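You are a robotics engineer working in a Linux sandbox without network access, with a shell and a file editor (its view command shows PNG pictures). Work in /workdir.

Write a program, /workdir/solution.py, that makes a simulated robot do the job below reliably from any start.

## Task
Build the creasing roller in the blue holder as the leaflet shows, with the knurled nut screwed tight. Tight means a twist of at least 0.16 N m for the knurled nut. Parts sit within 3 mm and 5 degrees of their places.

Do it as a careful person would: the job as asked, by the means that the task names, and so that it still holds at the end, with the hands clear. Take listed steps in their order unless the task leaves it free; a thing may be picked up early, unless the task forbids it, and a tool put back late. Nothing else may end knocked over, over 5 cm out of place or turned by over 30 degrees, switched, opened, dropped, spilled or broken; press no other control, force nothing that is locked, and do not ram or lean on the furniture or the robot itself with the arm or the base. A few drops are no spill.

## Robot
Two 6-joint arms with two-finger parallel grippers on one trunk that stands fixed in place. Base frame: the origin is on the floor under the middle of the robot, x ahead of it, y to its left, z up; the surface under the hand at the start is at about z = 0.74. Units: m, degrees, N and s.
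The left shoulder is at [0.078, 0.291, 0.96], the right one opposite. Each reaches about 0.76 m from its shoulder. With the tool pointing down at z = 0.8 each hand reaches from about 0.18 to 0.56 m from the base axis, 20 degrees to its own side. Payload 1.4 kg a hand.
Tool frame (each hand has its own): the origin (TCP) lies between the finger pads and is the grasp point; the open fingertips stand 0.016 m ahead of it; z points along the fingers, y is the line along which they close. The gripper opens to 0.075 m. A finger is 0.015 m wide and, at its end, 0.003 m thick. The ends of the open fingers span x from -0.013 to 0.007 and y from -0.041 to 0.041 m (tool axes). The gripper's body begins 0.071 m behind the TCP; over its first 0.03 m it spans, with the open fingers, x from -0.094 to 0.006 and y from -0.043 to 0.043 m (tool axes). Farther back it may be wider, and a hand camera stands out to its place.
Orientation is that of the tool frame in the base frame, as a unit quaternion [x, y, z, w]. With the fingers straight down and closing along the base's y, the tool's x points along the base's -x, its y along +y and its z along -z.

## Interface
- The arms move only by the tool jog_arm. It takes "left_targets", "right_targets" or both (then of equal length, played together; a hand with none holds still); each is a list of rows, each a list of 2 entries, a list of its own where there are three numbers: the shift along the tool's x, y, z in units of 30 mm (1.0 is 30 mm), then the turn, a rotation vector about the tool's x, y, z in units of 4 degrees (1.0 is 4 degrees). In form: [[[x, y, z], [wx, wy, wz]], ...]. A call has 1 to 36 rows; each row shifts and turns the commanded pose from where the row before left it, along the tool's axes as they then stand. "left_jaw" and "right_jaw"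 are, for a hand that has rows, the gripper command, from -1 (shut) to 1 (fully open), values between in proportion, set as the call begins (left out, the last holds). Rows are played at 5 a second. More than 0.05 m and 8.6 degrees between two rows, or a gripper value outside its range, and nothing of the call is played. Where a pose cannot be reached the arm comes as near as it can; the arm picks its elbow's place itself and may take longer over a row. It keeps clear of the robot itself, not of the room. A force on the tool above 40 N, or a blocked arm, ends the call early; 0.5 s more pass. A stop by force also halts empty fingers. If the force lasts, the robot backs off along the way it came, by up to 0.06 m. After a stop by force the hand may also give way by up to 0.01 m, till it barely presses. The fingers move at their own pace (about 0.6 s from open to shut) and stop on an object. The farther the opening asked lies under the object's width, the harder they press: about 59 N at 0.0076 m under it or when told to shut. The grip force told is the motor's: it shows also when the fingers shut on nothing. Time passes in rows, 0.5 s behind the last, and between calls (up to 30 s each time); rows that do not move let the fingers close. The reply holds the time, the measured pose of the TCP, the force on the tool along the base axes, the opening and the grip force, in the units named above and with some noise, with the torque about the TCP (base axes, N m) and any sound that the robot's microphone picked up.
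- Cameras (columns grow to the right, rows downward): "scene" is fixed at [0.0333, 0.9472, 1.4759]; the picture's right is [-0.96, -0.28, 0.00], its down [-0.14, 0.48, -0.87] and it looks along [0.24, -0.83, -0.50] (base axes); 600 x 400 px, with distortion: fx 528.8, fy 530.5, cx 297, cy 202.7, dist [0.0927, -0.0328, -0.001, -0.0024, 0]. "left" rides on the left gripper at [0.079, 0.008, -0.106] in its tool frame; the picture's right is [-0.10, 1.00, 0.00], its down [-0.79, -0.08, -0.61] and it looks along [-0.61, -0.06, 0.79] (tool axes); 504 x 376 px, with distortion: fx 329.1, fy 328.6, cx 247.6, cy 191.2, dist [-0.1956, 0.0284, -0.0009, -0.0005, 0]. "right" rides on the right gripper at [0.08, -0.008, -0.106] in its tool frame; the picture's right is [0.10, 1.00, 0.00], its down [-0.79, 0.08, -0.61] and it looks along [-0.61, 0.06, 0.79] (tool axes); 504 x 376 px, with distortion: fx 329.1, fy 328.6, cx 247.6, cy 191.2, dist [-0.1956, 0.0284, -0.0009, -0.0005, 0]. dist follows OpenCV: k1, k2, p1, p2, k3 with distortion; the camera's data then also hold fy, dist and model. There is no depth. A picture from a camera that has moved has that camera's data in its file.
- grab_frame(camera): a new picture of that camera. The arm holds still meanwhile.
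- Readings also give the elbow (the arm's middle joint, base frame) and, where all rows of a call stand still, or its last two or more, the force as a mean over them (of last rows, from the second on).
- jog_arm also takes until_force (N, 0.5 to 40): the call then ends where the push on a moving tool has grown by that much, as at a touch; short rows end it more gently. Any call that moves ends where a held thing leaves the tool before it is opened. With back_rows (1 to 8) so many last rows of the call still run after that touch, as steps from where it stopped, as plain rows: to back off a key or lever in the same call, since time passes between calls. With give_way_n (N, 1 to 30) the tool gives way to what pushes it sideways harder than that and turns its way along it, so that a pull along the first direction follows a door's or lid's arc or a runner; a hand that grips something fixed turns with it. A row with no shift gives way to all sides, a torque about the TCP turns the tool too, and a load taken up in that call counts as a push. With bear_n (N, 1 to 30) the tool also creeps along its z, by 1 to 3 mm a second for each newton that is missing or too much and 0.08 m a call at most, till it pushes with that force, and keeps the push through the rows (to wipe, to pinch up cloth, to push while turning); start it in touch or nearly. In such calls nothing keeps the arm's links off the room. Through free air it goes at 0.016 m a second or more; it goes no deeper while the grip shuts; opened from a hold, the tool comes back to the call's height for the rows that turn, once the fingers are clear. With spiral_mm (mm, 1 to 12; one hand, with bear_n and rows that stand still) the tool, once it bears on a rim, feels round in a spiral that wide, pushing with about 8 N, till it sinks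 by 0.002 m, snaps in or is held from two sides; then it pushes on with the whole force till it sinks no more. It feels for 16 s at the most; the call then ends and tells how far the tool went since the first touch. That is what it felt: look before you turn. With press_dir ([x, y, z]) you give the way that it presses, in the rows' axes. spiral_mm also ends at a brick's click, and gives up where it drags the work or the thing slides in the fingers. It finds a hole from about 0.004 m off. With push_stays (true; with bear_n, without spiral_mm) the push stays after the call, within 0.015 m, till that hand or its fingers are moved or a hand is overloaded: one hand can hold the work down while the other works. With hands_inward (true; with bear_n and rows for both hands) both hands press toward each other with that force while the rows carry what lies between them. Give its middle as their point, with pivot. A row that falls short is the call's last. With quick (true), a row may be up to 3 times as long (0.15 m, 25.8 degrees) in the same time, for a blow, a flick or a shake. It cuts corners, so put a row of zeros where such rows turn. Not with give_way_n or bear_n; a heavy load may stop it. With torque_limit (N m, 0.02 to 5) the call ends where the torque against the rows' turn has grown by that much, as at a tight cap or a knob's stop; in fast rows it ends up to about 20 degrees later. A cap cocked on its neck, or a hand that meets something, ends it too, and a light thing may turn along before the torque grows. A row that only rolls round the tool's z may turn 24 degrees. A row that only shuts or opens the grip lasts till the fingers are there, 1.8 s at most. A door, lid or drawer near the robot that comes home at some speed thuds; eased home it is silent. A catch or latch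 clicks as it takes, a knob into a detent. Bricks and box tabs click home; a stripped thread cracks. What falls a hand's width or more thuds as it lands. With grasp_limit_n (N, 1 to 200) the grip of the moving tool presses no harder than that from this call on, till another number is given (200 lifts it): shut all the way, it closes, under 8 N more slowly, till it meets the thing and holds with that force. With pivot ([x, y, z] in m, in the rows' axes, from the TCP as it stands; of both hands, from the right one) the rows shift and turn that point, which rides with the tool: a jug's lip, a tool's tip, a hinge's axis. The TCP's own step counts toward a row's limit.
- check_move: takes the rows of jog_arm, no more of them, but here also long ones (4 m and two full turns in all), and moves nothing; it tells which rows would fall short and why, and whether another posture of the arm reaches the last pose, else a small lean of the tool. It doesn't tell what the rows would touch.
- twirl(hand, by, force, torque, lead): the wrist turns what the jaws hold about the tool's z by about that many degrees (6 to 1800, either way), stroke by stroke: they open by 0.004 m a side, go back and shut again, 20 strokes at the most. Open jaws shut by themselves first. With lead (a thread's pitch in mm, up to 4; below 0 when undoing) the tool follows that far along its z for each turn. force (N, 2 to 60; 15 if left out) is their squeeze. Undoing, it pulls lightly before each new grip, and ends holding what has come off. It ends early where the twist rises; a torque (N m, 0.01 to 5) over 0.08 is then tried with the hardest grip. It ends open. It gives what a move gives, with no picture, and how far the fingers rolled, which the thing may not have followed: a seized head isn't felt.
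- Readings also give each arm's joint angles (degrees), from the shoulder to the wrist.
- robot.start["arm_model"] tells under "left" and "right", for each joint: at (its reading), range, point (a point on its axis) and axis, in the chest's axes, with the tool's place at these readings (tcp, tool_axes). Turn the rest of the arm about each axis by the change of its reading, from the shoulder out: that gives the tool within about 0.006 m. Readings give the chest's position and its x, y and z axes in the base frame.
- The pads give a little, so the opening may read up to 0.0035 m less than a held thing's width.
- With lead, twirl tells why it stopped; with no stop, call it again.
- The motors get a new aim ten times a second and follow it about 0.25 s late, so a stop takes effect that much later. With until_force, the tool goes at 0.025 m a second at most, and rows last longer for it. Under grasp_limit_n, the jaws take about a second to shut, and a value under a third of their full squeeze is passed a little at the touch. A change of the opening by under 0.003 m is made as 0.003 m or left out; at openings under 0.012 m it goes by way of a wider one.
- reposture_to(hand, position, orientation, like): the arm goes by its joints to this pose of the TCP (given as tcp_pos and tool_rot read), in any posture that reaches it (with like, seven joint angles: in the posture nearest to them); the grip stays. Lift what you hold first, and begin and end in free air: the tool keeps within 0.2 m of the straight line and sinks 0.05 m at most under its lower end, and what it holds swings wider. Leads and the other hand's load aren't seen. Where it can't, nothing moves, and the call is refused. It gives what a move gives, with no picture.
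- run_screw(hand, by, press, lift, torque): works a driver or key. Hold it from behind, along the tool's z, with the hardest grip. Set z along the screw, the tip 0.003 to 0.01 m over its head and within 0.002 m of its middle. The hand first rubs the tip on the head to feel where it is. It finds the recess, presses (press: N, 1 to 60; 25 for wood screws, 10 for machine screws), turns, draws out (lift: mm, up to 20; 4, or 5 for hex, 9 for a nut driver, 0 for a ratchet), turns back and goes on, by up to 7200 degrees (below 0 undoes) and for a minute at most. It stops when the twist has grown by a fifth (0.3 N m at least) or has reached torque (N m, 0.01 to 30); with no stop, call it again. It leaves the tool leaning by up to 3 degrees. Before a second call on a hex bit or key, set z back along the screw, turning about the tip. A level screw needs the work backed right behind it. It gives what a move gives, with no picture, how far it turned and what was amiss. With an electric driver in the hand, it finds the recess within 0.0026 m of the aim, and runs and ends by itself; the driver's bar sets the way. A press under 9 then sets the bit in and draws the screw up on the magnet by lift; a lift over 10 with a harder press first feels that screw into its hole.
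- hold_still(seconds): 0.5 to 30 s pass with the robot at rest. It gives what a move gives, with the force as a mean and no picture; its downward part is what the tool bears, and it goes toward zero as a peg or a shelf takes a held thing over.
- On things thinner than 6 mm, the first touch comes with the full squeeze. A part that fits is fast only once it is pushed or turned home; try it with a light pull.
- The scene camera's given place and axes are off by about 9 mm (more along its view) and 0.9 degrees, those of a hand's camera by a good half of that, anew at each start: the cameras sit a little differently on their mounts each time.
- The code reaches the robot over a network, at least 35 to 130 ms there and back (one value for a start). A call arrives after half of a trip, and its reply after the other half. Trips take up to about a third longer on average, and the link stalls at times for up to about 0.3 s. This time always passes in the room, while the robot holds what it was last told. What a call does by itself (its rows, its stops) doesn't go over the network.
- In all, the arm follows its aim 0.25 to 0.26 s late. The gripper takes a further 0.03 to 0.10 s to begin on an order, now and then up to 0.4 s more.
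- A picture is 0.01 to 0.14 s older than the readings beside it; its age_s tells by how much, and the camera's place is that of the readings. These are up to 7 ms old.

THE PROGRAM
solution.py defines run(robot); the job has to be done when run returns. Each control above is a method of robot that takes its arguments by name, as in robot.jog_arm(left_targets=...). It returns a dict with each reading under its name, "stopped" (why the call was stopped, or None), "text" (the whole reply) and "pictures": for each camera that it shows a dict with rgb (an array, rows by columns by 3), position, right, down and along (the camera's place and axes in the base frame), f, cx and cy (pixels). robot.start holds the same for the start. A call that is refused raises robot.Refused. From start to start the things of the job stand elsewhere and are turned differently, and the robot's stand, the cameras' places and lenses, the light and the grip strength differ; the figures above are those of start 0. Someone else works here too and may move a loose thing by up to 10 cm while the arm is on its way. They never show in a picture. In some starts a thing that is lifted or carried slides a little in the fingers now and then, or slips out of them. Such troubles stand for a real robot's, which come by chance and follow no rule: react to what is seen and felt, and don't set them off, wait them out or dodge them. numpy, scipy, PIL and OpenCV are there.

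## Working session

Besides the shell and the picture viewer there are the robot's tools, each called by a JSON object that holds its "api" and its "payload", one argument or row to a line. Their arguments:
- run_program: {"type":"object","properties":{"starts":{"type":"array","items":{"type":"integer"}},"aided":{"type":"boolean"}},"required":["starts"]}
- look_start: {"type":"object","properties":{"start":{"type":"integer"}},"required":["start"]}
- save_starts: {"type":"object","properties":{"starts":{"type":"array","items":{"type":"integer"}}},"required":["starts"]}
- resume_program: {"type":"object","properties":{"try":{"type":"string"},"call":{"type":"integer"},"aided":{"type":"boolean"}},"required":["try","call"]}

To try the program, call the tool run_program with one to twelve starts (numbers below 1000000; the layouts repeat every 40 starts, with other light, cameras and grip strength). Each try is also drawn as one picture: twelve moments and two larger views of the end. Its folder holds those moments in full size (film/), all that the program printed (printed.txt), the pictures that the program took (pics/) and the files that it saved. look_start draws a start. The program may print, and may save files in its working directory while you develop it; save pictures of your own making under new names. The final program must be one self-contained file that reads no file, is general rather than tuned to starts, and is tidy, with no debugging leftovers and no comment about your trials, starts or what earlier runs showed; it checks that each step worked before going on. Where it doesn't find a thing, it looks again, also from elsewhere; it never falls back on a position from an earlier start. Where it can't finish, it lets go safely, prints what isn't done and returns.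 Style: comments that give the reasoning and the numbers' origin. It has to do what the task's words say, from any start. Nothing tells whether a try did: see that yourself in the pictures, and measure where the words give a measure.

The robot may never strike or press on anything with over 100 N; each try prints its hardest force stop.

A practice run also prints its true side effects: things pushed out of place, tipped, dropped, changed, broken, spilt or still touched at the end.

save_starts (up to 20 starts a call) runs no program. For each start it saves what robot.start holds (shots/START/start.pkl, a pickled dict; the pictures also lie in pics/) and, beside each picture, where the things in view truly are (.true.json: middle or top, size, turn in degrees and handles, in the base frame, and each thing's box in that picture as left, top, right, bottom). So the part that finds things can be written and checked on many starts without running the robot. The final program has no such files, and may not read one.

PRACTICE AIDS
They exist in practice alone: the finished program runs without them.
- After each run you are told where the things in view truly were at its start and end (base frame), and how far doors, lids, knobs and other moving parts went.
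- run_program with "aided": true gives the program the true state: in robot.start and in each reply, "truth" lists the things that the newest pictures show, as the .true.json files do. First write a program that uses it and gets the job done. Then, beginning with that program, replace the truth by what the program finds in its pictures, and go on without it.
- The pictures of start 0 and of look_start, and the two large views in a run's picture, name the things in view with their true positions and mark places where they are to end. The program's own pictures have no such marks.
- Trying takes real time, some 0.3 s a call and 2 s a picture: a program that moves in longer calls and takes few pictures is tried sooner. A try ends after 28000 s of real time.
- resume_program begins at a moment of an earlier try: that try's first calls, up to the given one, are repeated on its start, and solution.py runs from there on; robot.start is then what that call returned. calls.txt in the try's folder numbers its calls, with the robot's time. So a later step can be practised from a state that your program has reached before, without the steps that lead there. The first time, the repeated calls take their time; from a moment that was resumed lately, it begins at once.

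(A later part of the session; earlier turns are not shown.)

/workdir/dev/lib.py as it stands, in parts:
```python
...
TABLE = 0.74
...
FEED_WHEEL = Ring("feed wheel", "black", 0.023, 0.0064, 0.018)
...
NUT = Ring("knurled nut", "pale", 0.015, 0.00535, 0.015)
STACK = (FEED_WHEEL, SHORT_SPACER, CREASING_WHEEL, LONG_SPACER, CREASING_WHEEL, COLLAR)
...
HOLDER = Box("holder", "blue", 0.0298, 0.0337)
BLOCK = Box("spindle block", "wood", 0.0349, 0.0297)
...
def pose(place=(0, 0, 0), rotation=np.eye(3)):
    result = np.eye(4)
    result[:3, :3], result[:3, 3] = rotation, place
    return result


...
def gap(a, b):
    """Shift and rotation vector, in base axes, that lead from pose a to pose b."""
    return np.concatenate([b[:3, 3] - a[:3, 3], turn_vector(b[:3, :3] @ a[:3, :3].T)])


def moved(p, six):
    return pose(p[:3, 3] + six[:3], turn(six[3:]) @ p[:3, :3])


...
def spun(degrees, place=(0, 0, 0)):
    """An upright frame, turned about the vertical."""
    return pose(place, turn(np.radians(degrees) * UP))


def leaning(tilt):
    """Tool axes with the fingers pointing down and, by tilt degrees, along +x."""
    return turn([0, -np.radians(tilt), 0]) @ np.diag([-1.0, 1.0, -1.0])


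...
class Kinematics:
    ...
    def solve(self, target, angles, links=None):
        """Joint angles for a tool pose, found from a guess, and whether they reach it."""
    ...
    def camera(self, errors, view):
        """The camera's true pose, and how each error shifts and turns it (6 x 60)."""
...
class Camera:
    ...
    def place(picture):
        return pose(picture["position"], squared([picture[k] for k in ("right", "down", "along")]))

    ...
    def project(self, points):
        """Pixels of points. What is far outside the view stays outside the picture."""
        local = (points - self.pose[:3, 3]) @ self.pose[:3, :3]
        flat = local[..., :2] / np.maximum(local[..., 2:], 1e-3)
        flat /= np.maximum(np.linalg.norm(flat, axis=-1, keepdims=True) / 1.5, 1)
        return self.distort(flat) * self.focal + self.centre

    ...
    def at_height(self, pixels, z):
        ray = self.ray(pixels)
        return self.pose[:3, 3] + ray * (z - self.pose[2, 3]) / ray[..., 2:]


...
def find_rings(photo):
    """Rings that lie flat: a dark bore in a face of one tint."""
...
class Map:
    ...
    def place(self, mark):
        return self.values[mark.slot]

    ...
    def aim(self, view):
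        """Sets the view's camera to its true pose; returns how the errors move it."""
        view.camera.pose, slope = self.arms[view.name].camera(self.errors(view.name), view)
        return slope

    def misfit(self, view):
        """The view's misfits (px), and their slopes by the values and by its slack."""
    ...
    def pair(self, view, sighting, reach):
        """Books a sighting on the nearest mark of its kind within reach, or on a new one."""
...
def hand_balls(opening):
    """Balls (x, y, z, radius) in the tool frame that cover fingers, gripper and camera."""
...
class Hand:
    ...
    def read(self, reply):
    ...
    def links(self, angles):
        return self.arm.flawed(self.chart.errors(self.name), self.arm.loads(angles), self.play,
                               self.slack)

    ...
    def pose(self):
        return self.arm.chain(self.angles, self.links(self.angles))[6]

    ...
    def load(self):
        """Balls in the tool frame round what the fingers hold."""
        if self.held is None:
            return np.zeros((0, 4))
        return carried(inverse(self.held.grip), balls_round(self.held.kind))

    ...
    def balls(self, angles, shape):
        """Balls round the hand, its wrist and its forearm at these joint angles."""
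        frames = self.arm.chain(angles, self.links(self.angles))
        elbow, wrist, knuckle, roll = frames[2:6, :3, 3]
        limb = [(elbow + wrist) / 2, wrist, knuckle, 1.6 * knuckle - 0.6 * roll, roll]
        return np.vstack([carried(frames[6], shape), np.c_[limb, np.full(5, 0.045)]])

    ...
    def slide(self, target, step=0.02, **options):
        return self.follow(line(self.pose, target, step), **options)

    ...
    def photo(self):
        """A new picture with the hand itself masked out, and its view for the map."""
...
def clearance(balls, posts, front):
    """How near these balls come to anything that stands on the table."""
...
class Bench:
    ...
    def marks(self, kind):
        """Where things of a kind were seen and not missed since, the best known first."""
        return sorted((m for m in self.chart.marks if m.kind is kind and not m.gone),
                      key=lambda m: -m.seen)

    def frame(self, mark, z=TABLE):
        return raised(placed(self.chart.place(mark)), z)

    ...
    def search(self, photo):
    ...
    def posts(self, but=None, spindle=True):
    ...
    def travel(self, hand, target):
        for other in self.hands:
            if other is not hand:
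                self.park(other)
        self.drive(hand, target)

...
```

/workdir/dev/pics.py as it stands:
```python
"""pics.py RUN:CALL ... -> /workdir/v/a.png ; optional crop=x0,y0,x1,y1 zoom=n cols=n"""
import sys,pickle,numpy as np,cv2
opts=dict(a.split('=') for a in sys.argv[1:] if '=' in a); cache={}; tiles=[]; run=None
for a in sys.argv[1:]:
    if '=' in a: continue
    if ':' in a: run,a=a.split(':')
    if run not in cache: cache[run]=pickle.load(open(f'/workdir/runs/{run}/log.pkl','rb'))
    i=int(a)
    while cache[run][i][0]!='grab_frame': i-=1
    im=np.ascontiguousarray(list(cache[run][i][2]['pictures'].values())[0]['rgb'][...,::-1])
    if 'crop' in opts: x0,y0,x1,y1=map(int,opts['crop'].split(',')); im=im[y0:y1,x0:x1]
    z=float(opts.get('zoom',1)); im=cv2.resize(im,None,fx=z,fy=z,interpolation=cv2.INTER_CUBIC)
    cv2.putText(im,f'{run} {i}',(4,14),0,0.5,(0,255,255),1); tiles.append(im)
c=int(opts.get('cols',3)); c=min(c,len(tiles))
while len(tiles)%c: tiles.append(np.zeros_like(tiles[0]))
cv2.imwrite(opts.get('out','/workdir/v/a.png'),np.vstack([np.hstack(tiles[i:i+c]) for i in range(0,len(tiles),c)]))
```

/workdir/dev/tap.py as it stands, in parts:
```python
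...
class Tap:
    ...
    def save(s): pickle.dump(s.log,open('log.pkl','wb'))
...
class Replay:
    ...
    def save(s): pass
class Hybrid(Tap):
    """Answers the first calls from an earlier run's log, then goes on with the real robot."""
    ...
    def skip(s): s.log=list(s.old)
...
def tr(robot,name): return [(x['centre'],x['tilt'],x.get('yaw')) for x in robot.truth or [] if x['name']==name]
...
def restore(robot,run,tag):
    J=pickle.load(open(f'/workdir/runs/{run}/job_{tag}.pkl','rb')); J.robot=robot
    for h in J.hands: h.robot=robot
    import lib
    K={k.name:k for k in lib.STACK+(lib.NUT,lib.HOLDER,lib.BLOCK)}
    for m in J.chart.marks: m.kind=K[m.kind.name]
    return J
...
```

```bash
cd /workdir; python3 dev/pics.py 024_start20:67 70 ; ls runs/024_start20/film; python3 - <<'EOF'
import pickle,cv2,numpy as np
log=pickle.load(open('/workdir/runs/024_start20/log.pkl','rb'))
a=cv2.imread('/workdir/v/a.png'); s=np.ascontiguousarray(log[68][2]['pictures']['scene']['rgb'][...,::-1]); s=cv2.resize(s[80:330,150:450],None,fx=3,fy=3,interpolation=cv2.INTER_CUBIC)
W=max(a.shape[1],s.shape[1]); pad=lambda i: np.pad(i,((0,0),(0,W-i.shape[1]),(0,0)))
cv2.imwrite('/workdir/v/a.png',np.vstack([pad(a),pad(s)]))
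EOF
```

```text
00_0s.png
01_13s.png
02_19s.png
03_32s.png
04_46s.png
05_70s.png
06_78s.png
07_91s.png
08_102s.png
09_113s.png
10_124s.png
11_132s.png
```

View /workdir/v/a.png

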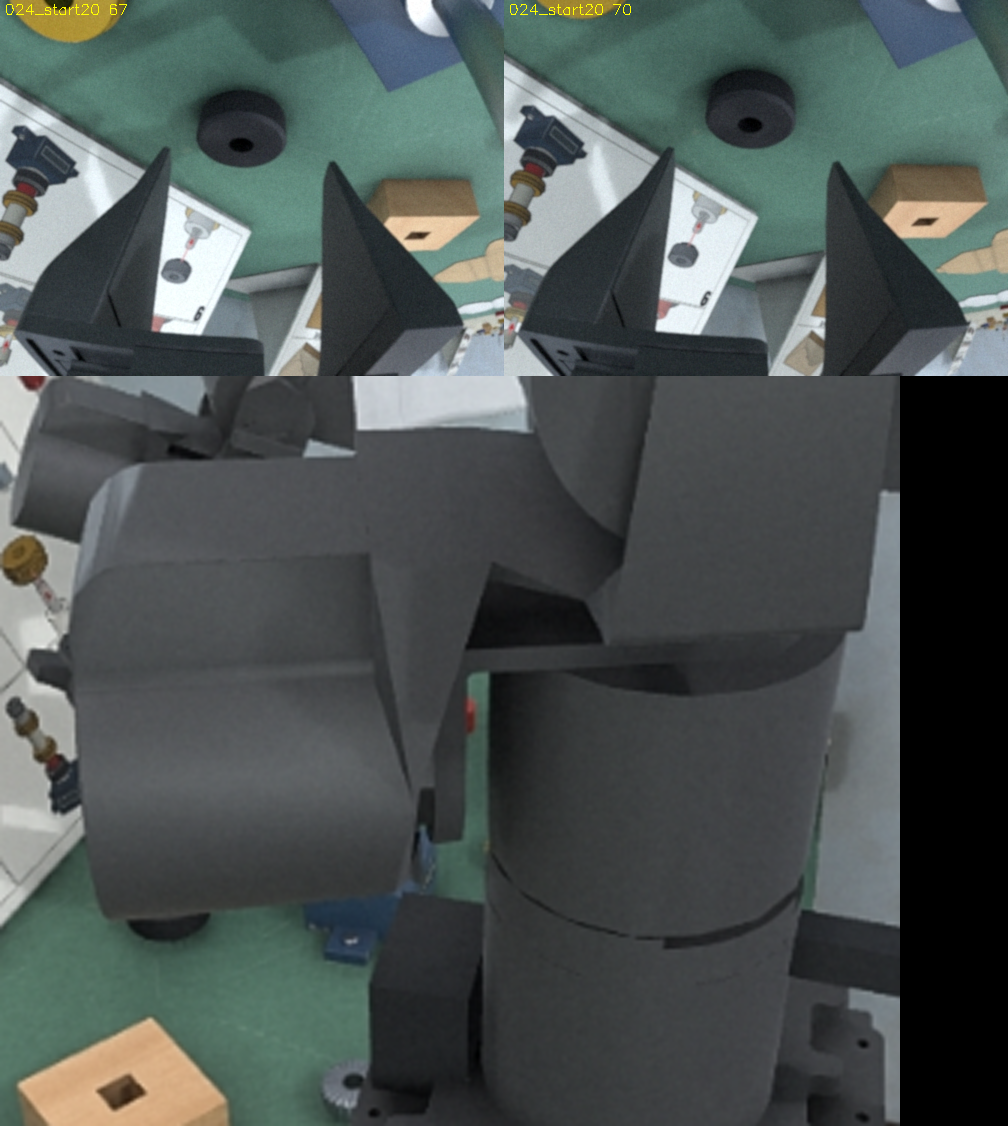

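```bash
cd /workdir; cat > /workdir/solution.py <<'EOF'
import sys; sys.path.insert(0,'/workdir/dev')
from lib import *
from tap import *
def run(robot):
    robot=Hybrid(robot,'023_start20',66); robot.skip()
    try:
        J=restore(robot,'023_start20','1'); h=J.hands[1]; h.read(robot.log[-1][2])
        print('clear',clearance(h.balls(h.angles,hand_balls(h.opening)),J.posts(),J.front), J.front[1].min())
        def shot(tag):
            ph,v=h.photo(); s=[x for x in find_rings(ph) if x.kind is FEED_WHEEL]
            m=J.marks(FEED_WHEEL)[0]
            print(tag,h.reply['clock'],np.degrees(h.angles),h.reply['right_wrist_force'],s and s[0].middle-ph.camera.project(J.frame(m,TABLE+0.018)[:3,3]),tr(robot,'steel spindle'))
        shot('0')
        for i in range(6):
            h.read(robot.hold_still(seconds=0.5)); shot('wait')
        p=h.pose
        for d in (np.array([0,0,0.03,0,0,0]),np.array([-0.02,-0.02,0,0,0,0])):
          for sgn in (1,-1):
            h.slide(moved(h.pose,sgn*d)); shot(sgn*d[:3])
            for i in range(2):
                h.read(robot.hold_still(seconds=0.5)); shot('wait')
    finally: robot.save()
EOF
```

```text
(no output)
```

{"api": "resume_program", "payload": {
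  "try": "023_start20",
  "call": 66,
  "aided": true
}}

```text
start 20: the program ran to its end; ended at 156 s after 37 calls; force stops 1, the hardest at 40 N; side effects: none; picture: runs/025_start20/film.png
truly, at the start (base frame, m): steel spindle middle [0.554, 0.139, 0.824], turned -128.0 degrees; feed wheel middle [0.593, -0.013, 0.749], turned -32.0 degrees; short spacer middle [0.486, -0.24, 0.748], turned 53.0 degrees; creasing wheel middle [0.411, -0.111, 0.747], turned -89.0 degrees; long spacer middle [0.326, 0.117, 0.756], turned 139.0 degrees; creasing wheel middle [0.588, -0.117, 0.747], turned -144.0 degrees; steel collar middle [0.462, -0.358, 0.746], turned 175.0 degrees; knurled nut middle [0.453, 0.097, 0.747], turned 166.0 degrees; spindle block middle [0.554, 0.139, 0.755], turned -128.0 degrees; gusset envelope right flap middle [0.449, 0.331, 0.741], turned to -0.0 degrees (shut 90.0, open 0.0); gusset envelope right gusset middle [0.449, 0.36, 0.741], turned to -0.0 degrees (shut 90.0, open 0.0); gusset envelope bottom flap middle [0.333, 0.45, 0.741], turned to 0.0 degrees (shut 90.0, open 0.0); gusset envelope bottom gusset middle [0.381, 0.45, 0.741], turned to 0.0 degrees (shut 90.0, open 0.0); gusset envelope middle [0.449, 0.45, 0.741], turned -90.0 degrees; leaflet middle [0.763, -0.113, 0.873], turned -95.0 degrees
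truly, at the end (base frame, m): steel spindle middle [0.487, -0.05, 0.828], turned -180.0 degrees; feed wheel middle [0.593, -0.013, 0.749], turned -32.0 degrees; short spacer middle [0.486, -0.24, 0.748], turned 53.0 degrees; creasing wheel middle [0.411, -0.111, 0.747], turned -89.0 degrees; long spacer middle [0.326, 0.117, 0.756], turned 139.0 degrees; creasing wheel middle [0.588, -0.117, 0.747], turned -144.0 degrees; knurled nut middle [0.453, 0.097, 0.747], turned 166.0 degrees; spindle block middle [0.55, 0.142, 0.755], turned -128.0 degrees; leaflet middle [0.763, -0.113, 0.873], turned -95.0 degrees; gusset envelope bottom flap middle [0.333, 0.45, 0.741], turned to 0.0 degrees (shut 90.0, open 0.0); gusset envelope bottom gusset middle [0.381, 0.45, 0.741], turned to 0.0 degrees (shut 90.0, open 0.0); gusset envelope right gusset middle [0.449, 0.36, 0.741], turned to -0.0 degrees (shut 90.0, open 0.0); gusset envelope right flap middle [0.449, 0.331, 0.741], turned to -0.0 degrees (shut 90.0, open 0.0); gusset envelope middle [0.449, 0.45, 0.741], turned -90.0 degrees; gusset envelope left gusset middle [0.449, 0.54, 0.741], turned to -0.0 degrees (shut 90.0, open 0.0); gusset envelope left flap middle [0.449, 0.569, 0.741], turned to -0.0 degrees (shut 90.0, open 0.0)
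truly, parts that move: gusset envelope right flap turns from 90 (shut) to 0 (open) degrees: -0 at the start, -0 to -0 on the way, -0 at the end; gusset envelope right gusset turns from 90 (shut) to 0 (open) degrees: -0 at the start, -0 to -0 on the way, -0 at the end; gusset envelope bottom flap turns from 90 (shut) to 0 (open) degrees: 0 at the start, 0 to 0 on the way, 0 at the end; gusset envelope bottom gusset turns from 90 (shut) to 0 (open) degrees: 0 at the start, 0 to 0 on the way, 0 at the end; gusset envelope left gusset turns from 90 (shut) to 0 (open) degrees: -0 at the start, -0 to -0 on the way, -0 at the end; gusset envelope left flap turns from 90 (shut) to 0 (open) degrees: -0 at the start, -0 to -0 on the way, -0 at the end
clear 0.026130895172658288 0.5250000000000004
0 129.2 [ 28.45  69.03  36.41  43.89  84.26 -14.47] [-5.3, -2.9, -0.8] [-12.52  27.41] [([0.487, -0.05, 0.828], 0, -180.0)]
wait 130.6 [ 28.45  68.99  36.04  43.83  84.24 -14.48] [-3.8, -1.5, -0.4] [-8.69 14.9 ] [([0.487, -0.05, 0.828], 0, -180.0)]
wait 131.9 [ 28.45  68.95  36.11  43.77  84.24 -14.48] [-5.0, -2.5, -0.6] [-8.79 14.7 ] [([0.487, -0.05, 0.828], 0, -180.0)]
wait 133.3 [ 28.45  69.    36.    43.82  84.24 -14.47] [-5.2, -2.4, -0.7] [-8.31 14.88] [([0.487, -0.05, 0.828], 0, -180.0)]
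wait 134.7 [ 28.44  69.01  35.94  43.84  84.23 -14.48] [-4.8, -1.9, -0.4] [-8.63 15.14] [([0.487, -0.05, 0.828], 0, -180.0)]
wait 136.1 [ 28.45  69.    35.96  43.82  84.24 -14.47] [-4.4, -2.3, 0.0] [-8.13 14.9 ] [([0.487, -0.05, 0.828], 0, -180.0)]
wait 137.5 [ 28.45  69.02  35.9   43.84  84.23 -14.48] [-3.7, -3.0, -0.3] [-7.74 15.26] [([0.487, -0.05, 0.828], 0, -180.0)]
[0.   0.   0.03] 139.6 [ 28.46  69.48  33.99  49.5   84.19 -14.35] [7.3, 3.8, 0.9] [] [([0.487, -0.05, 0.828], 0, -180.0)]
wait 141.0 [ 28.45  70.73  32.58  50.59  84.16 -14.33] [7.2, 3.1, -0.4] [-9.82 21.68] [([0.487, -0.05, 0.828], 0, -180.0)]
wait 142.5 [ 28.46  70.67  32.68  50.55  84.16 -14.32] [6.6, 3.8, -0.5] [-9.57 21.6 ] [([0.487, -0.05, 0.828], 0, -180.0)]
[-0.   -0.   -0.03] 144.2 [ 28.44  69.92  38.12  44.06  84.16 -14.34] [3.7, 1.9, 0.8] [-5.68  9.22] [([0.487, -0.05, 0.828], 0, -180.0)]
wait 145.6 [ 28.43  69.92  38.12  44.08  84.15 -14.34] [4.2, 2.5, 0.0] [-6.13  9.15] [([0.487, -0.05, 0.828], 0, -180.0)]
wait 147.1 [ 28.44  69.9   38.18  44.05  84.15 -14.34] [3.8, 1.3, 1.0] [-7.16 10.13] [([0.487, -0.05, 0.828], 0, -180.0)]
[-0.02 -0.02  0.  ] 148.8 [ 27.55  60.61  57.17  34.94  83.93 -15.07] [4.3, 2.5, -0.8] [ 11.93 -43.6 ] [([0.487, -0.05, 0.828], 0, -180.0)]
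wait 150.2 [ 27.55  60.59  57.58  35.03  83.92 -15.06] [3.6, 3.1, -0.1] [-0.44 -0.05] [([0.487, -0.05, 0.828], 0, -180.0)]
wait 151.6 [ 27.55  60.57  57.62  35.01  83.92 -15.06] [4.8, 1.4, 0.0] [-0.5  -0.04] [([0.487, -0.05, 0.828], 0, -180.0)]
[ 0.02  0.02 -0.  ] 153.4 [ 28.3   68.87  38.47  43.64  84.05 -14.53] [-7.0, -4.3, -0.8] [] [([0.487, -0.05, 0.828], 0, -180.0)]
wait 154.8 [ 28.29  69.93  37.6   44.41  84.04 -14.55] [-5.2, -1.9, -0.1] [-6.05 10.73] [([0.487, -0.05, 0.828], 0, -180.0)]
wait 156.2 [ 28.3   69.97  37.49  44.46  84.04 -14.55] [-4.6, -3.4, -0.7] [-6.03 10.73] [([0.487, -0.05, 0.828], 0, -180.0)]
```

View /workdir/runs/024_start20/film/11_132s.png

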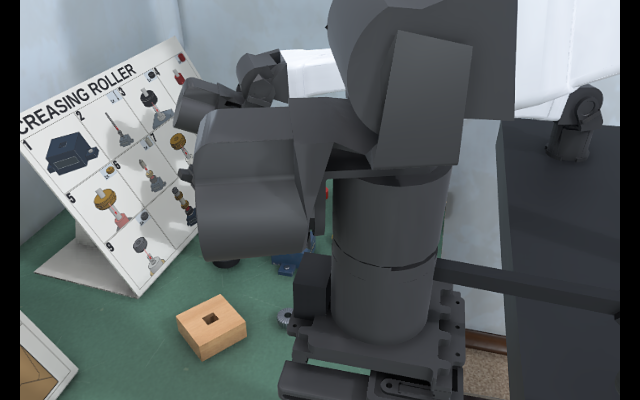

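```bash
cd /workdir; cat > /workdir/solution.py <<'EOF'
import sys; sys.path.insert(0,'/workdir/dev')
from lib import *
from tap import *
def run(robot):
    robot=Hybrid(robot,'023_start20',30); robot.skip()
    try:
        J=restore(robot,'023_start20','0'); out=[]
        for h in J.hands[::-1]:
            b=-h.side*58; sh=h.arm.shoulder
            def at(r): return spun(b+h.side*85,(sh[0]+r*np.cos(np.radians(b)),sh[1]+r*np.sin(np.radians(b)),0.94))@pose(rotation=leaning(0))
            J.travel(h,at(0.36))
            rs=list(np.arange(0.36,0.46,0.005))
            rs=[r for r in rs if (lambda a:a[1] and a[0][2]>np.radians(24))(h.arm.solve(at(r),h.angles,h.links(h.angles)))]
            rs=rs[::-1][::1][:6]+rs[::-1][6::3]
            for r in rs[::-1]+rs[1:]:
                h.slide(at(r),0.002); h.read(robot.hold_still(seconds=1.0))
                ph,v=h.photo(); ss=J.search(ph)
                out.append((h.name,r,v,ss,h.reply[h.name+'_wrist_force']))
        pickle.dump(out,open('out.pkl','wb'))
    finally: robot.save()
EOF
```

```text
(no output)
```

{"api": "resume_program", "payload": {
  "try": "023_start20",
  "call": 30
}}

```text
start 20: the program ran to its end; ended at 226 s after 129 calls; force stops 0; side effects: none; picture: runs/026_start20/film.png
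truly, at the start (base frame, m): steel spindle middle [0.554, 0.139, 0.824], turned -128.0 degrees; feed wheel middle [0.593, -0.013, 0.749], turned -32.0 degrees; short spacer middle [0.486, -0.24, 0.748], turned 53.0 degrees; creasing wheel middle [0.411, -0.111, 0.747], turned -89.0 degrees; long spacer middle [0.326, 0.117, 0.756], turned 139.0 degrees; creasing wheel middle [0.588, -0.117, 0.747], turned -144.0 degrees; steel collar middle [0.462, -0.358, 0.746], turned 175.0 degrees; knurled nut middle [0.453, 0.097, 0.747], turned 166.0 degrees; spindle block middle [0.554, 0.139, 0.755], turned -128.0 degrees; gusset envelope right flap middle [0.449, 0.331, 0.741], turned to -0.0 degrees (shut 90.0, open 0.0); gusset envelope right gusset middle [0.449, 0.36, 0.741], turned to -0.0 degrees (shut 90.0, open 0.0); gusset envelope bottom flap middle [0.333, 0.45, 0.741], turned to 0.0 degrees (shut 90.0, open 0.0); gusset envelope bottom gusset middle [0.381, 0.45, 0.741], turned to 0.0 degrees (shut 90.0, open 0.0); gusset envelope middle [0.449, 0.45, 0.741], turned -90.0 degrees; leaflet middle [0.763, -0.113, 0.873], turned -95.0 degrees
truly, at the end (base frame, m): steel spindle middle [0.554, 0.139, 0.824], turned -128.0 degrees; feed wheel middle [0.593, -0.013, 0.749], turned -32.0 degrees; short spacer middle [0.486, -0.24, 0.748], turned 53.0 degrees; creasing wheel middle [0.411, -0.111, 0.747], turned -89.0 degrees; long spacer middle [0.326, 0.117, 0.756], turned 139.0 degrees; creasing wheel middle [0.588, -0.117, 0.747], turned -144.0 degrees; steel collar middle [0.462, -0.358, 0.746], turned 175.0 degrees; knurled nut middle [0.453, 0.097, 0.747], turned 166.0 degrees; spindle block middle [0.554, 0.139, 0.755], turned -128.0 degrees
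truly, parts that move: gusset envelope right flap turns from 90 (shut) to 0 (open) degrees: -0 at the start, -0 to -0 on the way, -0 at the end; gusset envelope right gusset turns from 90 (shut) to 0 (open) degrees: -0 at the start, -0 to -0 on the way, -0 at the end; gusset envelope bottom flap turns from 90 (shut) to 0 (open) degrees: 0 at the start, 0 to 0 on the way, 0 at the end; gusset envelope bottom gusset turns from 90 (shut) to 0 (open) degrees: 0 at the start, 0 to 0 on the way, 0 at the end; gusset envelope top gusset turns from 90 (shut) to 0 (open) degrees: 0 at the start, 0 to 0 on the way, 0 at the end; gusset envelope top flap turns from 90 (shut) to 0 (open) degrees: 0 at the start, 0 to 0 on the way, 0 at the end; gusset envelope tab turns from 90 (shut) to 0 (open) degrees: 0 at the start, 0 to 0 on the way, 0 at the end
```

```bash
cd /tmp; cat > /tmp/t.py <<'EOF'
import sys; sys.path.insert(0,'/workdir/dev')
from refit import *
r=Replay('026_start20'); J=restore(r,'023_start20','0'); C=J.chart
out=pickle.load(open('/workdir/runs/026_start20/out.pkl','rb'))
K={k.name:k for k in STACK+(NUT,HOLDER,BLOCK)}
for name,rr,v,ss,F in out:
    C.aim(v); p0=v.camera.pose.copy()
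    for s in ss:
        s=s._replace(kind=K[s.kind.name]); p=v.camera.at_height(s.middle,TABLE+s.kind.height)[:2]
        if any(np.linalg.norm(C.place(m)[:2]-p)<0.04 for m in J.marks(s.kind)): C.pair(v,s,0.04)
    if not v.sightings: continue
    m0=C.misfit(v)[0]
    for _ in range(4):
        mis,_,B=C.misfit(v); sg=np.concatenate([s.sigma for _,s in v.sightings]); w=1/sg**2; S=np.radians(0.5)**-2
        v.slack[:]+=np.linalg.solve(B.T*w@B+S*np.eye(6),B.T*w@mis-S*v.slack)
    mis=C.misfit(v)[0]; g=gap(p0,v.camera.pose)
    print(name[0],round(rr,3),np.degrees(v.angles[1:4]).round(0),len(v.sightings),'rms %.1f->%.2f'%(np.sqrt(np.mean(m0**2)),np.sqrt(np.mean(mis**2))),'slack',np.degrees(v.slack),'cam',(g[:3]*1e3).round(1),np.degrees(g[3:]),F[0])
EOF
python3 /tmp/t.py
```

```text
r 0.37 [23. 85. 64.] 6 rms 0.4->0.24 slack [ 0.26  0.28 -0.18  0.12  0.34  0.23] cam [-0.7  1.2 -1.5] [-0.38 -0.14  0.02] -1.4
r 0.385 [27. 80. 66.] 5 rms 0.4->0.24 slack [ 0.21  0.27 -0.3   0.19  0.27  0.09] cam [-0.5  1.  -0.9] [-0.3  -0.11  0.12] 0.0
r 0.4 [31. 74. 68.] 4 rms 0.3->0.22 slack [ 0.23  0.41 -0.43  0.23  0.3   0.15] cam [-0.4  1.5 -1.4] [-0.35 -0.11  0.08] -1.3
r 0.415 [35. 68. 71.] 4 rms 0.4->0.28 slack [ 0.18  0.13 -0.1   0.04  0.28  0.07] cam [-0.7  0.6 -1. ] [-0.23 -0.18  0.11] -1.1
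r 0.43 [39. 62. 73.] 5 rms 0.4->0.24 slack [ 0.17  0.12 -0.13  0.06  0.25  0.08] cam [-0.7  0.7 -0.8] [-0.19 -0.17  0.09] -0.2
r 0.435 [40. 58. 74.] 5 rms 0.4->0.26 slack [ 0.19  0.23 -0.22  0.07  0.31  0.17] cam [-0.5  1.1 -1.3] [-0.25 -0.2   0.02] -0.1
r 0.44 [41. 57. 75.] 5 rms 0.4->0.24 slack [ 0.16  0.13 -0.08  0.04  0.3   0.11] cam [-0.6  0.7 -1.2] [-0.25 -0.19  0.05] -0.4
r 0.445 [44. 53. 77.] 6 rms 0.6->0.24 slack [ 0.24  0.27 -0.36  0.2   0.39  0.17] cam [-0.9  1.2 -1.2] [-0.33 -0.25  0.07] 0.5
r 0.45 [45. 51. 77.] 5 rms 0.7->0.21 slack [ 0.18  0.2  -0.24  0.14  0.35  0.1 ] cam [-0.7  0.7 -1.2] [-0.29 -0.22  0.09] 0.0
r 0.455 [47. 48. 78.] 5 rms 0.7->0.22 slack [ 0.17  0.15 -0.17  0.07  0.35  0.15] cam [-0.6  0.8 -1.1] [-0.25 -0.26  0.02] -1.3
r 0.46 [49. 44. 79.] 5 rms 0.9->0.25 slack [ 0.11  0.06 -0.   -0.14  0.33  0.03] cam [-0.2  0.5 -1.2] [-0.13 -0.31  0.07] -0.9
r 0.455 [48. 46. 80.] 5 rms 1.0->0.24 slack [ 0.2   0.1  -0.11 -0.16  0.3   0.1 ] cam [-0.7  1.1 -1. ] [-0.05 -0.34  0.11] -0.2
r 0.45 [45. 51. 78.] 5 rms 0.4->0.22 slack [ 0.21  0.09 -0.15  0.11  0.23  0.13] cam [-1.1  0.7 -0.5] [-0.18 -0.16  0.09] -1.2
r 0.445 [43. 54. 76.] 5 rms 0.3->0.24 slack [ 0.23  0.21 -0.14  0.05  0.27  0.15] cam [-1.   1.1 -1.5] [-0.26 -0.15  0.09] 0.5
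r 0.44 [42. 56. 75.] 6 rms 0.4->0.23 slack [ 0.23  0.43 -0.65  0.43  0.27  0.14] cam [-0.8  1.4 -0.8] [-0.33 -0.1   0.09] 1.0
r 0.435 [40. 59. 74.] 6 rms 0.4->0.25 slack [ 0.36  0.49 -0.51  0.27  0.42  0.29] cam [-1.2  2.1 -2.1] [-0.45 -0.19  0.07] 1.3
r 0.43 [39. 61. 73.] 5 rms 0.6->0.24 slack [ 0.31  0.16 -0.16  0.09  0.26  0.07] cam [-1.6  1.  -0.9] [-0.23 -0.16  0.25] 1.1
r 0.415 [34. 68. 70.] 4 rms 0.7->0.26 slack [ 0.32  0.24 -0.27  0.14  0.27  0.08] cam [-1.5  1.3 -1. ] [-0.25 -0.15  0.25] -0.9
r 0.4 [31. 74. 68.] 4 rms 0.5->0.24 slack [ 0.31  0.43 -0.43  0.25  0.3   0.21] cam [-0.9  1.8 -1.5] [-0.38 -0.1   0.11] 0.2
r 0.385 [27. 80. 66.] 6 rms 0.3->0.21 slack [ 0.23  0.27 -0.28  0.2   0.25  0.19] cam [-0.7  1.2 -0.9] [-0.3  -0.09  0.05] 0.9
r 0.37 [23. 85. 65.] 6 rms 0.5->0.24 slack [ 0.29  0.26 -0.19  0.11  0.28  0.15] cam [-0.9  1.2 -1.2] [-0.32 -0.11  0.14] 0.5
l 0.36 [23. 85. 72.] 4 rms 0.8->0.13 slack [ 0.32 -0.05  0.07 -0.08  0.32  0.2 ] cam [-1.5 -0.8 -0.7] [ 0.16 -0.28 -0.12] -1.0
l 0.375 [27. 80. 74.] 3 rms 0.8->0.12 slack [ 0.2  -0.02  0.    0.02  0.28  0.08] cam [-1.  -0.4 -0.5] [ 0.19 -0.21 -0.12] -0.7
l 0.39 [31. 75. 76.] 4 rms 0.9->0.12 slack [ 0.22  0.01 -0.04  0.03  0.32  0.17] cam [-0.9 -0.7 -0.6] [ 0.21 -0.25 -0.05] -0.6
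l 0.405 [34. 70. 78.] 6 rms 0.9->0.13 slack [ 0.21 -0.01  0.11 -0.19  0.4   0.2 ] cam [-0.7 -0.8 -1.3] [ 0.18 -0.36 -0.  ] -0.9
l 0.42 [38. 63. 80.] 7 rms 1.1->0.15 slack [ 0.19 -0.03  0.16 -0.24  0.45  0.2 ] cam [-0.6 -0.7 -1.5] [ 0.19 -0.42  0.01] 0.3
l 0.425 [39. 61. 81.] 7 rms 1.0->0.18 slack [ 0.2   0.04  0.01 -0.13  0.42  0.22] cam [-0.6 -1.  -1.3] [ 0.2  -0.38  0.02] -0.5
l 0.43 [41. 57. 82.] 7 rms 0.8->0.16 slack [ 0.22 -0.01  0.09 -0.16  0.37  0.21] cam [-0.9 -0.9 -1.2] [ 0.17 -0.34 -0.  ] -1.2
l 0.435 [42. 56. 83.] 7 rms 0.8->0.16 slack [ 0.2   0.03  0.06 -0.18  0.37  0.22] cam [-0.7 -1.  -1.4] [ 0.16 -0.34  0.02] -1.3
l 0.44 [45. 51. 85.] 7 rms 0.6->0.16 slack [ 0.22  0.05  0.09 -0.23  0.37  0.2 ] cam [-0.8 -1.1 -1.6] [ 0.16 -0.34 -0.02] -1.1
l 0.445 [46. 50. 86.] 6 rms 0.8->0.18 slack [ 0.24  0.01  0.08 -0.18  0.39  0.22] cam [-1.  -1.1 -1.3] [ 0.17 -0.37 -0.02] -0.5
l 0.45 [48. 46. 87.] 6 rms 0.8->0.20 slack [ 0.3   0.12 -0.12 -0.08  0.43  0.26] cam [-1.2 -1.6 -1.4] [ 0.21 -0.39 -0.03] -1.4
l 0.445 [46. 49. 86.] 7 rms 0.7->0.16 slack [ 0.27  0.02  0.1  -0.22  0.42  0.25] cam [-1.1 -1.3 -1.6] [ 0.19 -0.39 -0.02] -0.1
l 0.44 [44. 52. 84.] 7 rms 0.8->0.21 slack [ 0.23  0.07 -0.01 -0.13  0.41  0.23] cam [-0.8 -1.2 -1.4] [ 0.2  -0.36 -0.01] 1.1
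l 0.435 [42. 55. 83.] 7 rms 1.0->0.15 slack [ 0.23 -0.02  0.1  -0.18  0.43  0.19] cam [-0.9 -0.9 -1.3] [ 0.19 -0.4  -0.04] 0.1
l 0.43 [41. 58. 82.] 7 rms 0.7->0.15 slack [ 0.25  0.04  0.05 -0.16  0.41  0.25] cam [-1.  -1.2 -1.5] [ 0.21 -0.36 -0.01] 0.4
l 0.425 [40. 60. 82.] 7 rms 0.6->0.15 slack [ 0.22 -0.04  0.18 -0.24  0.35  0.2 ] cam [-0.9 -0.9 -1.3] [ 0.14 -0.33 -0.02] 0.5
l 0.42 [38. 63. 80.] 7 rms 0.8->0.16 slack [ 0.29  0.02  0.03 -0.12  0.4   0.26] cam [-1.3 -1.2 -1.2] [ 0.2  -0.36 -0.03] 0.7
l 0.405 [34. 69. 78.] 6 rms 0.9->0.16 slack [ 0.28 -0.    0.04 -0.08  0.41  0.25] cam [-1.2 -1.  -1.1] [ 0.22 -0.35 -0.03] 0.5
l 0.39 [31. 75. 76.] 4 rms 0.9->0.13 slack [ 0.12 -0.02 -0.    0.    0.28  0.09] cam [-0.4 -0.3 -0.5] [ 0.16 -0.23 -0.03] 0.0
l 0.375 [27. 81. 74.] 3 rms 0.7->0.13 slack [ 0.22 -0.01  0.    0.02  0.26  0.14] cam [-1.  -0.5 -0.5] [ 0.17 -0.2  -0.08] 0.5
l 0.36 [23. 86. 72.] 4 rms 0.8->0.07 slack [ 0.26  0.04  0.02 -0.09  0.37  0.27] cam [-0.8 -1.  -1.1] [ 0.21 -0.3   0.01] 0.9
```

```bash
cd /workdir; ls; wc -l src/*.py; cat dev/build.sh; cat dev/main.py; cat src/a_base.py
```

```text
dev
pics
runs
shots
solution.py
src
src_v1
start0
v
  213 src/a_base.py
  364 src/b_vision.py
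  187 src/c_map.py
  243 src/d_motion.py
  319 src/e_job.py
  361 src/f_steps.py
   26 src/z_dev.py
 1713 total
#!/bin/bash
cat /workdir/src/[a-z]_*.py > /workdir/dev/lib.py
import sys; sys.path.insert(0,'/workdir/dev')
import lib
from tap import *
def run(robot):
    robot=Tap(robot); lib.ROBOT[0]=robot
    try: lib.run(robot)
    finally: robot.save()
"""Builds the creasing roller: spindle into the holder, six rings on, knurled nut tight."""
from collections import namedtuple
from functools import partial
from itertools import product

import cv2
import numpy as np
from scipy import ndimage

# ----------------------------------------------------------------------------------------
# The job. Sizes (m) and colours were measured on the parts; the order is the leaflet's.
# ----------------------------------------------------------------------------------------
TABLE = 0.74
Ring = namedtuple("Ring", "name tint radius bore height")
FEED_WHEEL = Ring("feed wheel", "black", 0.023, 0.0064, 0.018)
SHORT_SPACER = Ring("short spacer", "red", 0.013, 0.0064, 0.016)
CREASING_WHEEL = Ring("creasing wheel", "gold", 0.024, 0.0064, 0.014)
LONG_SPACER = Ring("long spacer", "pale", 0.013, 0.0064, 0.032)
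COLLAR = Ring("steel collar", "pale", 0.016, 0.0064, 0.012)
NUT = Ring("knurled nut", "pale", 0.015, 0.00535, 0.015)
STACK = (FEED_WHEEL, SHORT_SPACER, CREASING_WHEEL, LONG_SPACER, CREASING_WHEEL, COLLAR)

Box = namedtuple("Box", "name tint half height")
HOLDER = Box("holder", "blue", 0.0298, 0.0337)
BLOCK = Box("spindle block", "wood", 0.0349, 0.0297)
SOCKET = 0.0076                 # half the width of the holder's square socket

# The spindle, measured up from the end of its square foot.
FOOT, FLANGE, SHOULDER, TIP = 0.022, 0.028, 0.132, 0.1524
FLANGE_RADIUS, SHAFT_RADIUS, THREAD_RADIUS, END_RADIUS = 0.01285, 0.006, 0.0049, 0.00395
SPINDLE = Ring("spindle", "pale", FLANGE_RADIUS, 0.0, FLANGE)       # its foot and flange
PITCH = 0.0015
NUT_ENTRY = 0.0098              # so far the nut slides over the tip before its thread takes

WIDE = 0.075                    # the gripper's full opening
UP = np.array([0.0, 0.0, 1.0])


class Trouble(Exception):
    """A step that could not be done."""


class Slipped(Trouble):
    """What the fingers held has left them."""


# ----------------------------------------------------------------------------------------
# Poses are 4 x 4 matrices.
# ----------------------------------------------------------------------------------------
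def turn(vector):
    return cv2.Rodrigues(np.asarray(vector, float))[0]


def turn_vector(rotation):
    return cv2.Rodrigues(np.ascontiguousarray(rotation))[0].ravel()


def pose(place=(0, 0, 0), rotation=np.eye(3)):
    result = np.eye(4)
    result[:3, :3], result[:3, 3] = rotation, place
    return result


def squared(axes):
    """The rotation nearest to three rounded axes."""
    u, _, v = np.linalg.svd(np.transpose(axes))
    return u @ v


def inverse(p):
    return pose(-p[:3, :3].T @ p[:3, 3], p[:3, :3].T)


def apply(p, points):
    return np.asarray(points) @ p[:3, :3].T + p[:3, 3]


def nudge(six):
    """The pose of a shift and a rotation vector."""
    return pose(six[:3], turn(six[3:]))


def gap(a, b):
    """Shift and rotation vector, in base axes, that lead from pose a to pose b."""
    return np.concatenate([b[:3, 3] - a[:3, 3], turn_vector(b[:3, :3] @ a[:3, :3].T)])


def moved(p, six):
    return pose(p[:3, 3] + six[:3], turn(six[3:]) @ p[:3, :3])


def raised(p, height):
    return pose(height * UP) @ p


def spun(degrees, place=(0, 0, 0)):
    """An upright frame, turned about the vertical."""
    return pose(place, turn(np.radians(degrees) * UP))


def leaning(tilt):
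    """Tool axes with the fingers pointing down and, by tilt degrees, along +x."""
    return turn([0, -np.radians(tilt), 0]) @ np.diag([-1.0, 1.0, -1.0])


def circle(radius, z=0.0, count=24):
    angle = np.arange(count) * 2 * np.pi / count
    return np.stack([radius * np.cos(angle), radius * np.sin(angle), np.full(count, z)], 1)


def unit(vectors):
    return vectors / np.linalg.norm(vectors, axis=-1, keepdims=True)


def finger_corners(opening, side):
    """Hull of one finger in the tool frame: thin at its end, flaring toward the rail."""
    corners = np.array([(0.006, 0, 0.016), (0.006, 0.003, 0.016), (-0.006, 0, 0.016),
                        (-0.006, 0.003, 0.016), (0.006, -0.002, -0.065), (0.006, 0.026, -0.060),
                        (-0.085, -0.002, -0.060), (-0.085, 0.026, -0.060)])
    return (corners + (0, opening / 2, 0)) * (1, side, 1)


# ----------------------------------------------------------------------------------------
# An arm's kinematics, with the errors that lie between its readings and the truth.
# ----------------------------------------------------------------------------------------
class Kinematics:
    """Six joints and the tool as a chain of frames, each with its z along the joint's axis.

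    The errors of an arm are 60 numbers: a small shift and turn of each of the 7 frames (the
    turn about z is the joint's zero error), the flex of each joint under its load, the play
    of each joint, and the camera's seat on the hand.
    """
    FLEX, PLAY, SEAT, COUNT = slice(42, 48), slice(48, 54), slice(54, 60), 60
    # What each usually is and how far it may be from that (m, rad, rad per N m), as
    # measured on these arms. The wrist's zero errors reach some degrees.
    USUAL = np.concatenate([np.zeros(42), np.radians([0, 0.04, 0.03, 0.35, 1.25, 0]),
                            np.radians([-0.11, -0.02, -0.01, 0, -0.04, -0.02]), np.zeros(6)])
    SPREAD = np.concatenate([
        np.c_[np.outer([0.005] + [0.001] * 6, [1, 1, 1]),
              np.radians(np.outer([1.0] + [0.25] * 6, [1, 1])),
              np.radians([0.8, 0.8, 0.8, 2.2, 2.2, 2.5, 0.25])].ravel(),
        np.radians([0.05, 0.05, 0.05, 0.15, 0.3, 0.15]), np.radians([0.06] + [0.03] * 5),
        [0.005] * 3 + [0.008] * 3])
    # Rough masses (kg) between one frame and the next; only their pattern matters.
    MASSES = np.array([0.0, 1.2, 0.9, 0.4, 0.4, 0.7])

    def __init__(self, start, name):
        model, chest = start["arm_model"][name], np.array(start["chest position"])
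        self.joints = [i for i, (low, high) in enumerate(model["range"]) if high > low]
        self.zero = np.radians(model["at"])[self.joints]
        self.low, self.high = np.radians(model["range"])[self.joints].T
        frames = [np.eye(4)]
        for i in self.joints:
            z = unit(np.array(model["axis"][i]))
            x = unit(np.cross(z, np.eye(3)[np.argmin(abs(z))]))
            frames.append(pose(chest + model["point"][i], np.stack([x, np.cross(z, x), z], 1)))
        frames.append(pose(chest + model["tcp"], squared(model["tool_axes"])))
        self.links = [inverse(a) @ b for a, b in zip(frames, frames[1:])]
        self.shoulder = frames[1][:3, 3]
        self.seat = inverse(frames[-1]) @ Camera.place(start["pictures"][name])

    def chain(self, angles, links=None):
        """The frame in which each joint turns, and last the tool's."""
        frames, frame = [], np.eye(4)
        for i, link in enumerate(links or self.links):
            frame = frame @ link
            frames.append(frame)
            if i < 6:
                frame = frame @ pose(rotation=turn((angles[i] - self.zero[i]) * UP))
        return np.array(frames)

    def solve(self, target, angles, links=None):
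        """Joint angles for a tool pose, found from a guess, and whether they reach it."""
        last = np.inf
        for _ in range(25):
            frames = self.chain(angles, links)
            miss = gap(frames[6], target) * (1, 1, 1, 0.2, 0.2, 0.2)
            if miss @ miss < 1e-10 or abs(last - miss @ miss) < 1e-3 * miss @ miss:
                break
            last = miss @ miss
            axes, arms = frames[:6, :3, 2], frames[6, :3, 3] - frames[:6, :3, 3]
            slope = np.hstack([np.cross(axes, arms), 0.2 * axes])
            step = np.linalg.solve(slope @ slope.T + 1e-5 * np.eye(6), slope @ miss)
            angles = np.clip(angles + step * min(1, 0.5 / abs(step).max()), self.low, self.high)
        return angles, miss @ miss < 1e-8

    def loads(self, angles):
        """The torque of the arm's weight on each joint."""
        frames = self.chain(angles)
        places = frames[:, :3, 3]
        middles = (places[:-1] + places[1:]) / 2
        middles[5] = places[5] + 0.04 * frames[6, :3, 2]
        moments = [self.MASSES[j:] @ (middles[j:] - places[j]) for j in range(6)]
        return (frames[:6, :3, 2] * np.cross(moments, -9.81 * UP)).sum(1)

    def flawed(self, errors, loads, play, slack):
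        """The links as they truly are."""
        local = errors[:42].reshape(7, 6).copy()
        local[:6, 5] += errors[self.FLEX] * loads + errors[self.PLAY] * play + slack
        return [link @ nudge(error) for link, error in zip(self.links, local)]

    def camera(self, errors, view):
        """The camera's true pose, and how each error shifts and turns it (6 x 60)."""
        frames = self.chain(view.angles, self.flawed(errors, view.loads, view.play, view.slack))
        eye = frames[6] @ self.seat @ nudge(errors[self.SEAT])
        frames = np.concatenate([frames, [eye]])
        axes = frames[:, :3, :3].transpose(0, 2, 1)
        slope = np.zeros((8, 6, 6))
        slope[:, :3, :3] = slope[:, 3:, 3:] = axes
        slope[:, 3:, :3] = np.cross(axes, (eye[:3, 3] - frames[:, :3, 3])[:, None])
        joints = slope[:6, 5]
        return eye, np.vstack([*slope[:7], joints * view.loads[:, None],
                               joints * view.play[:, None], slope[7]]).T
```

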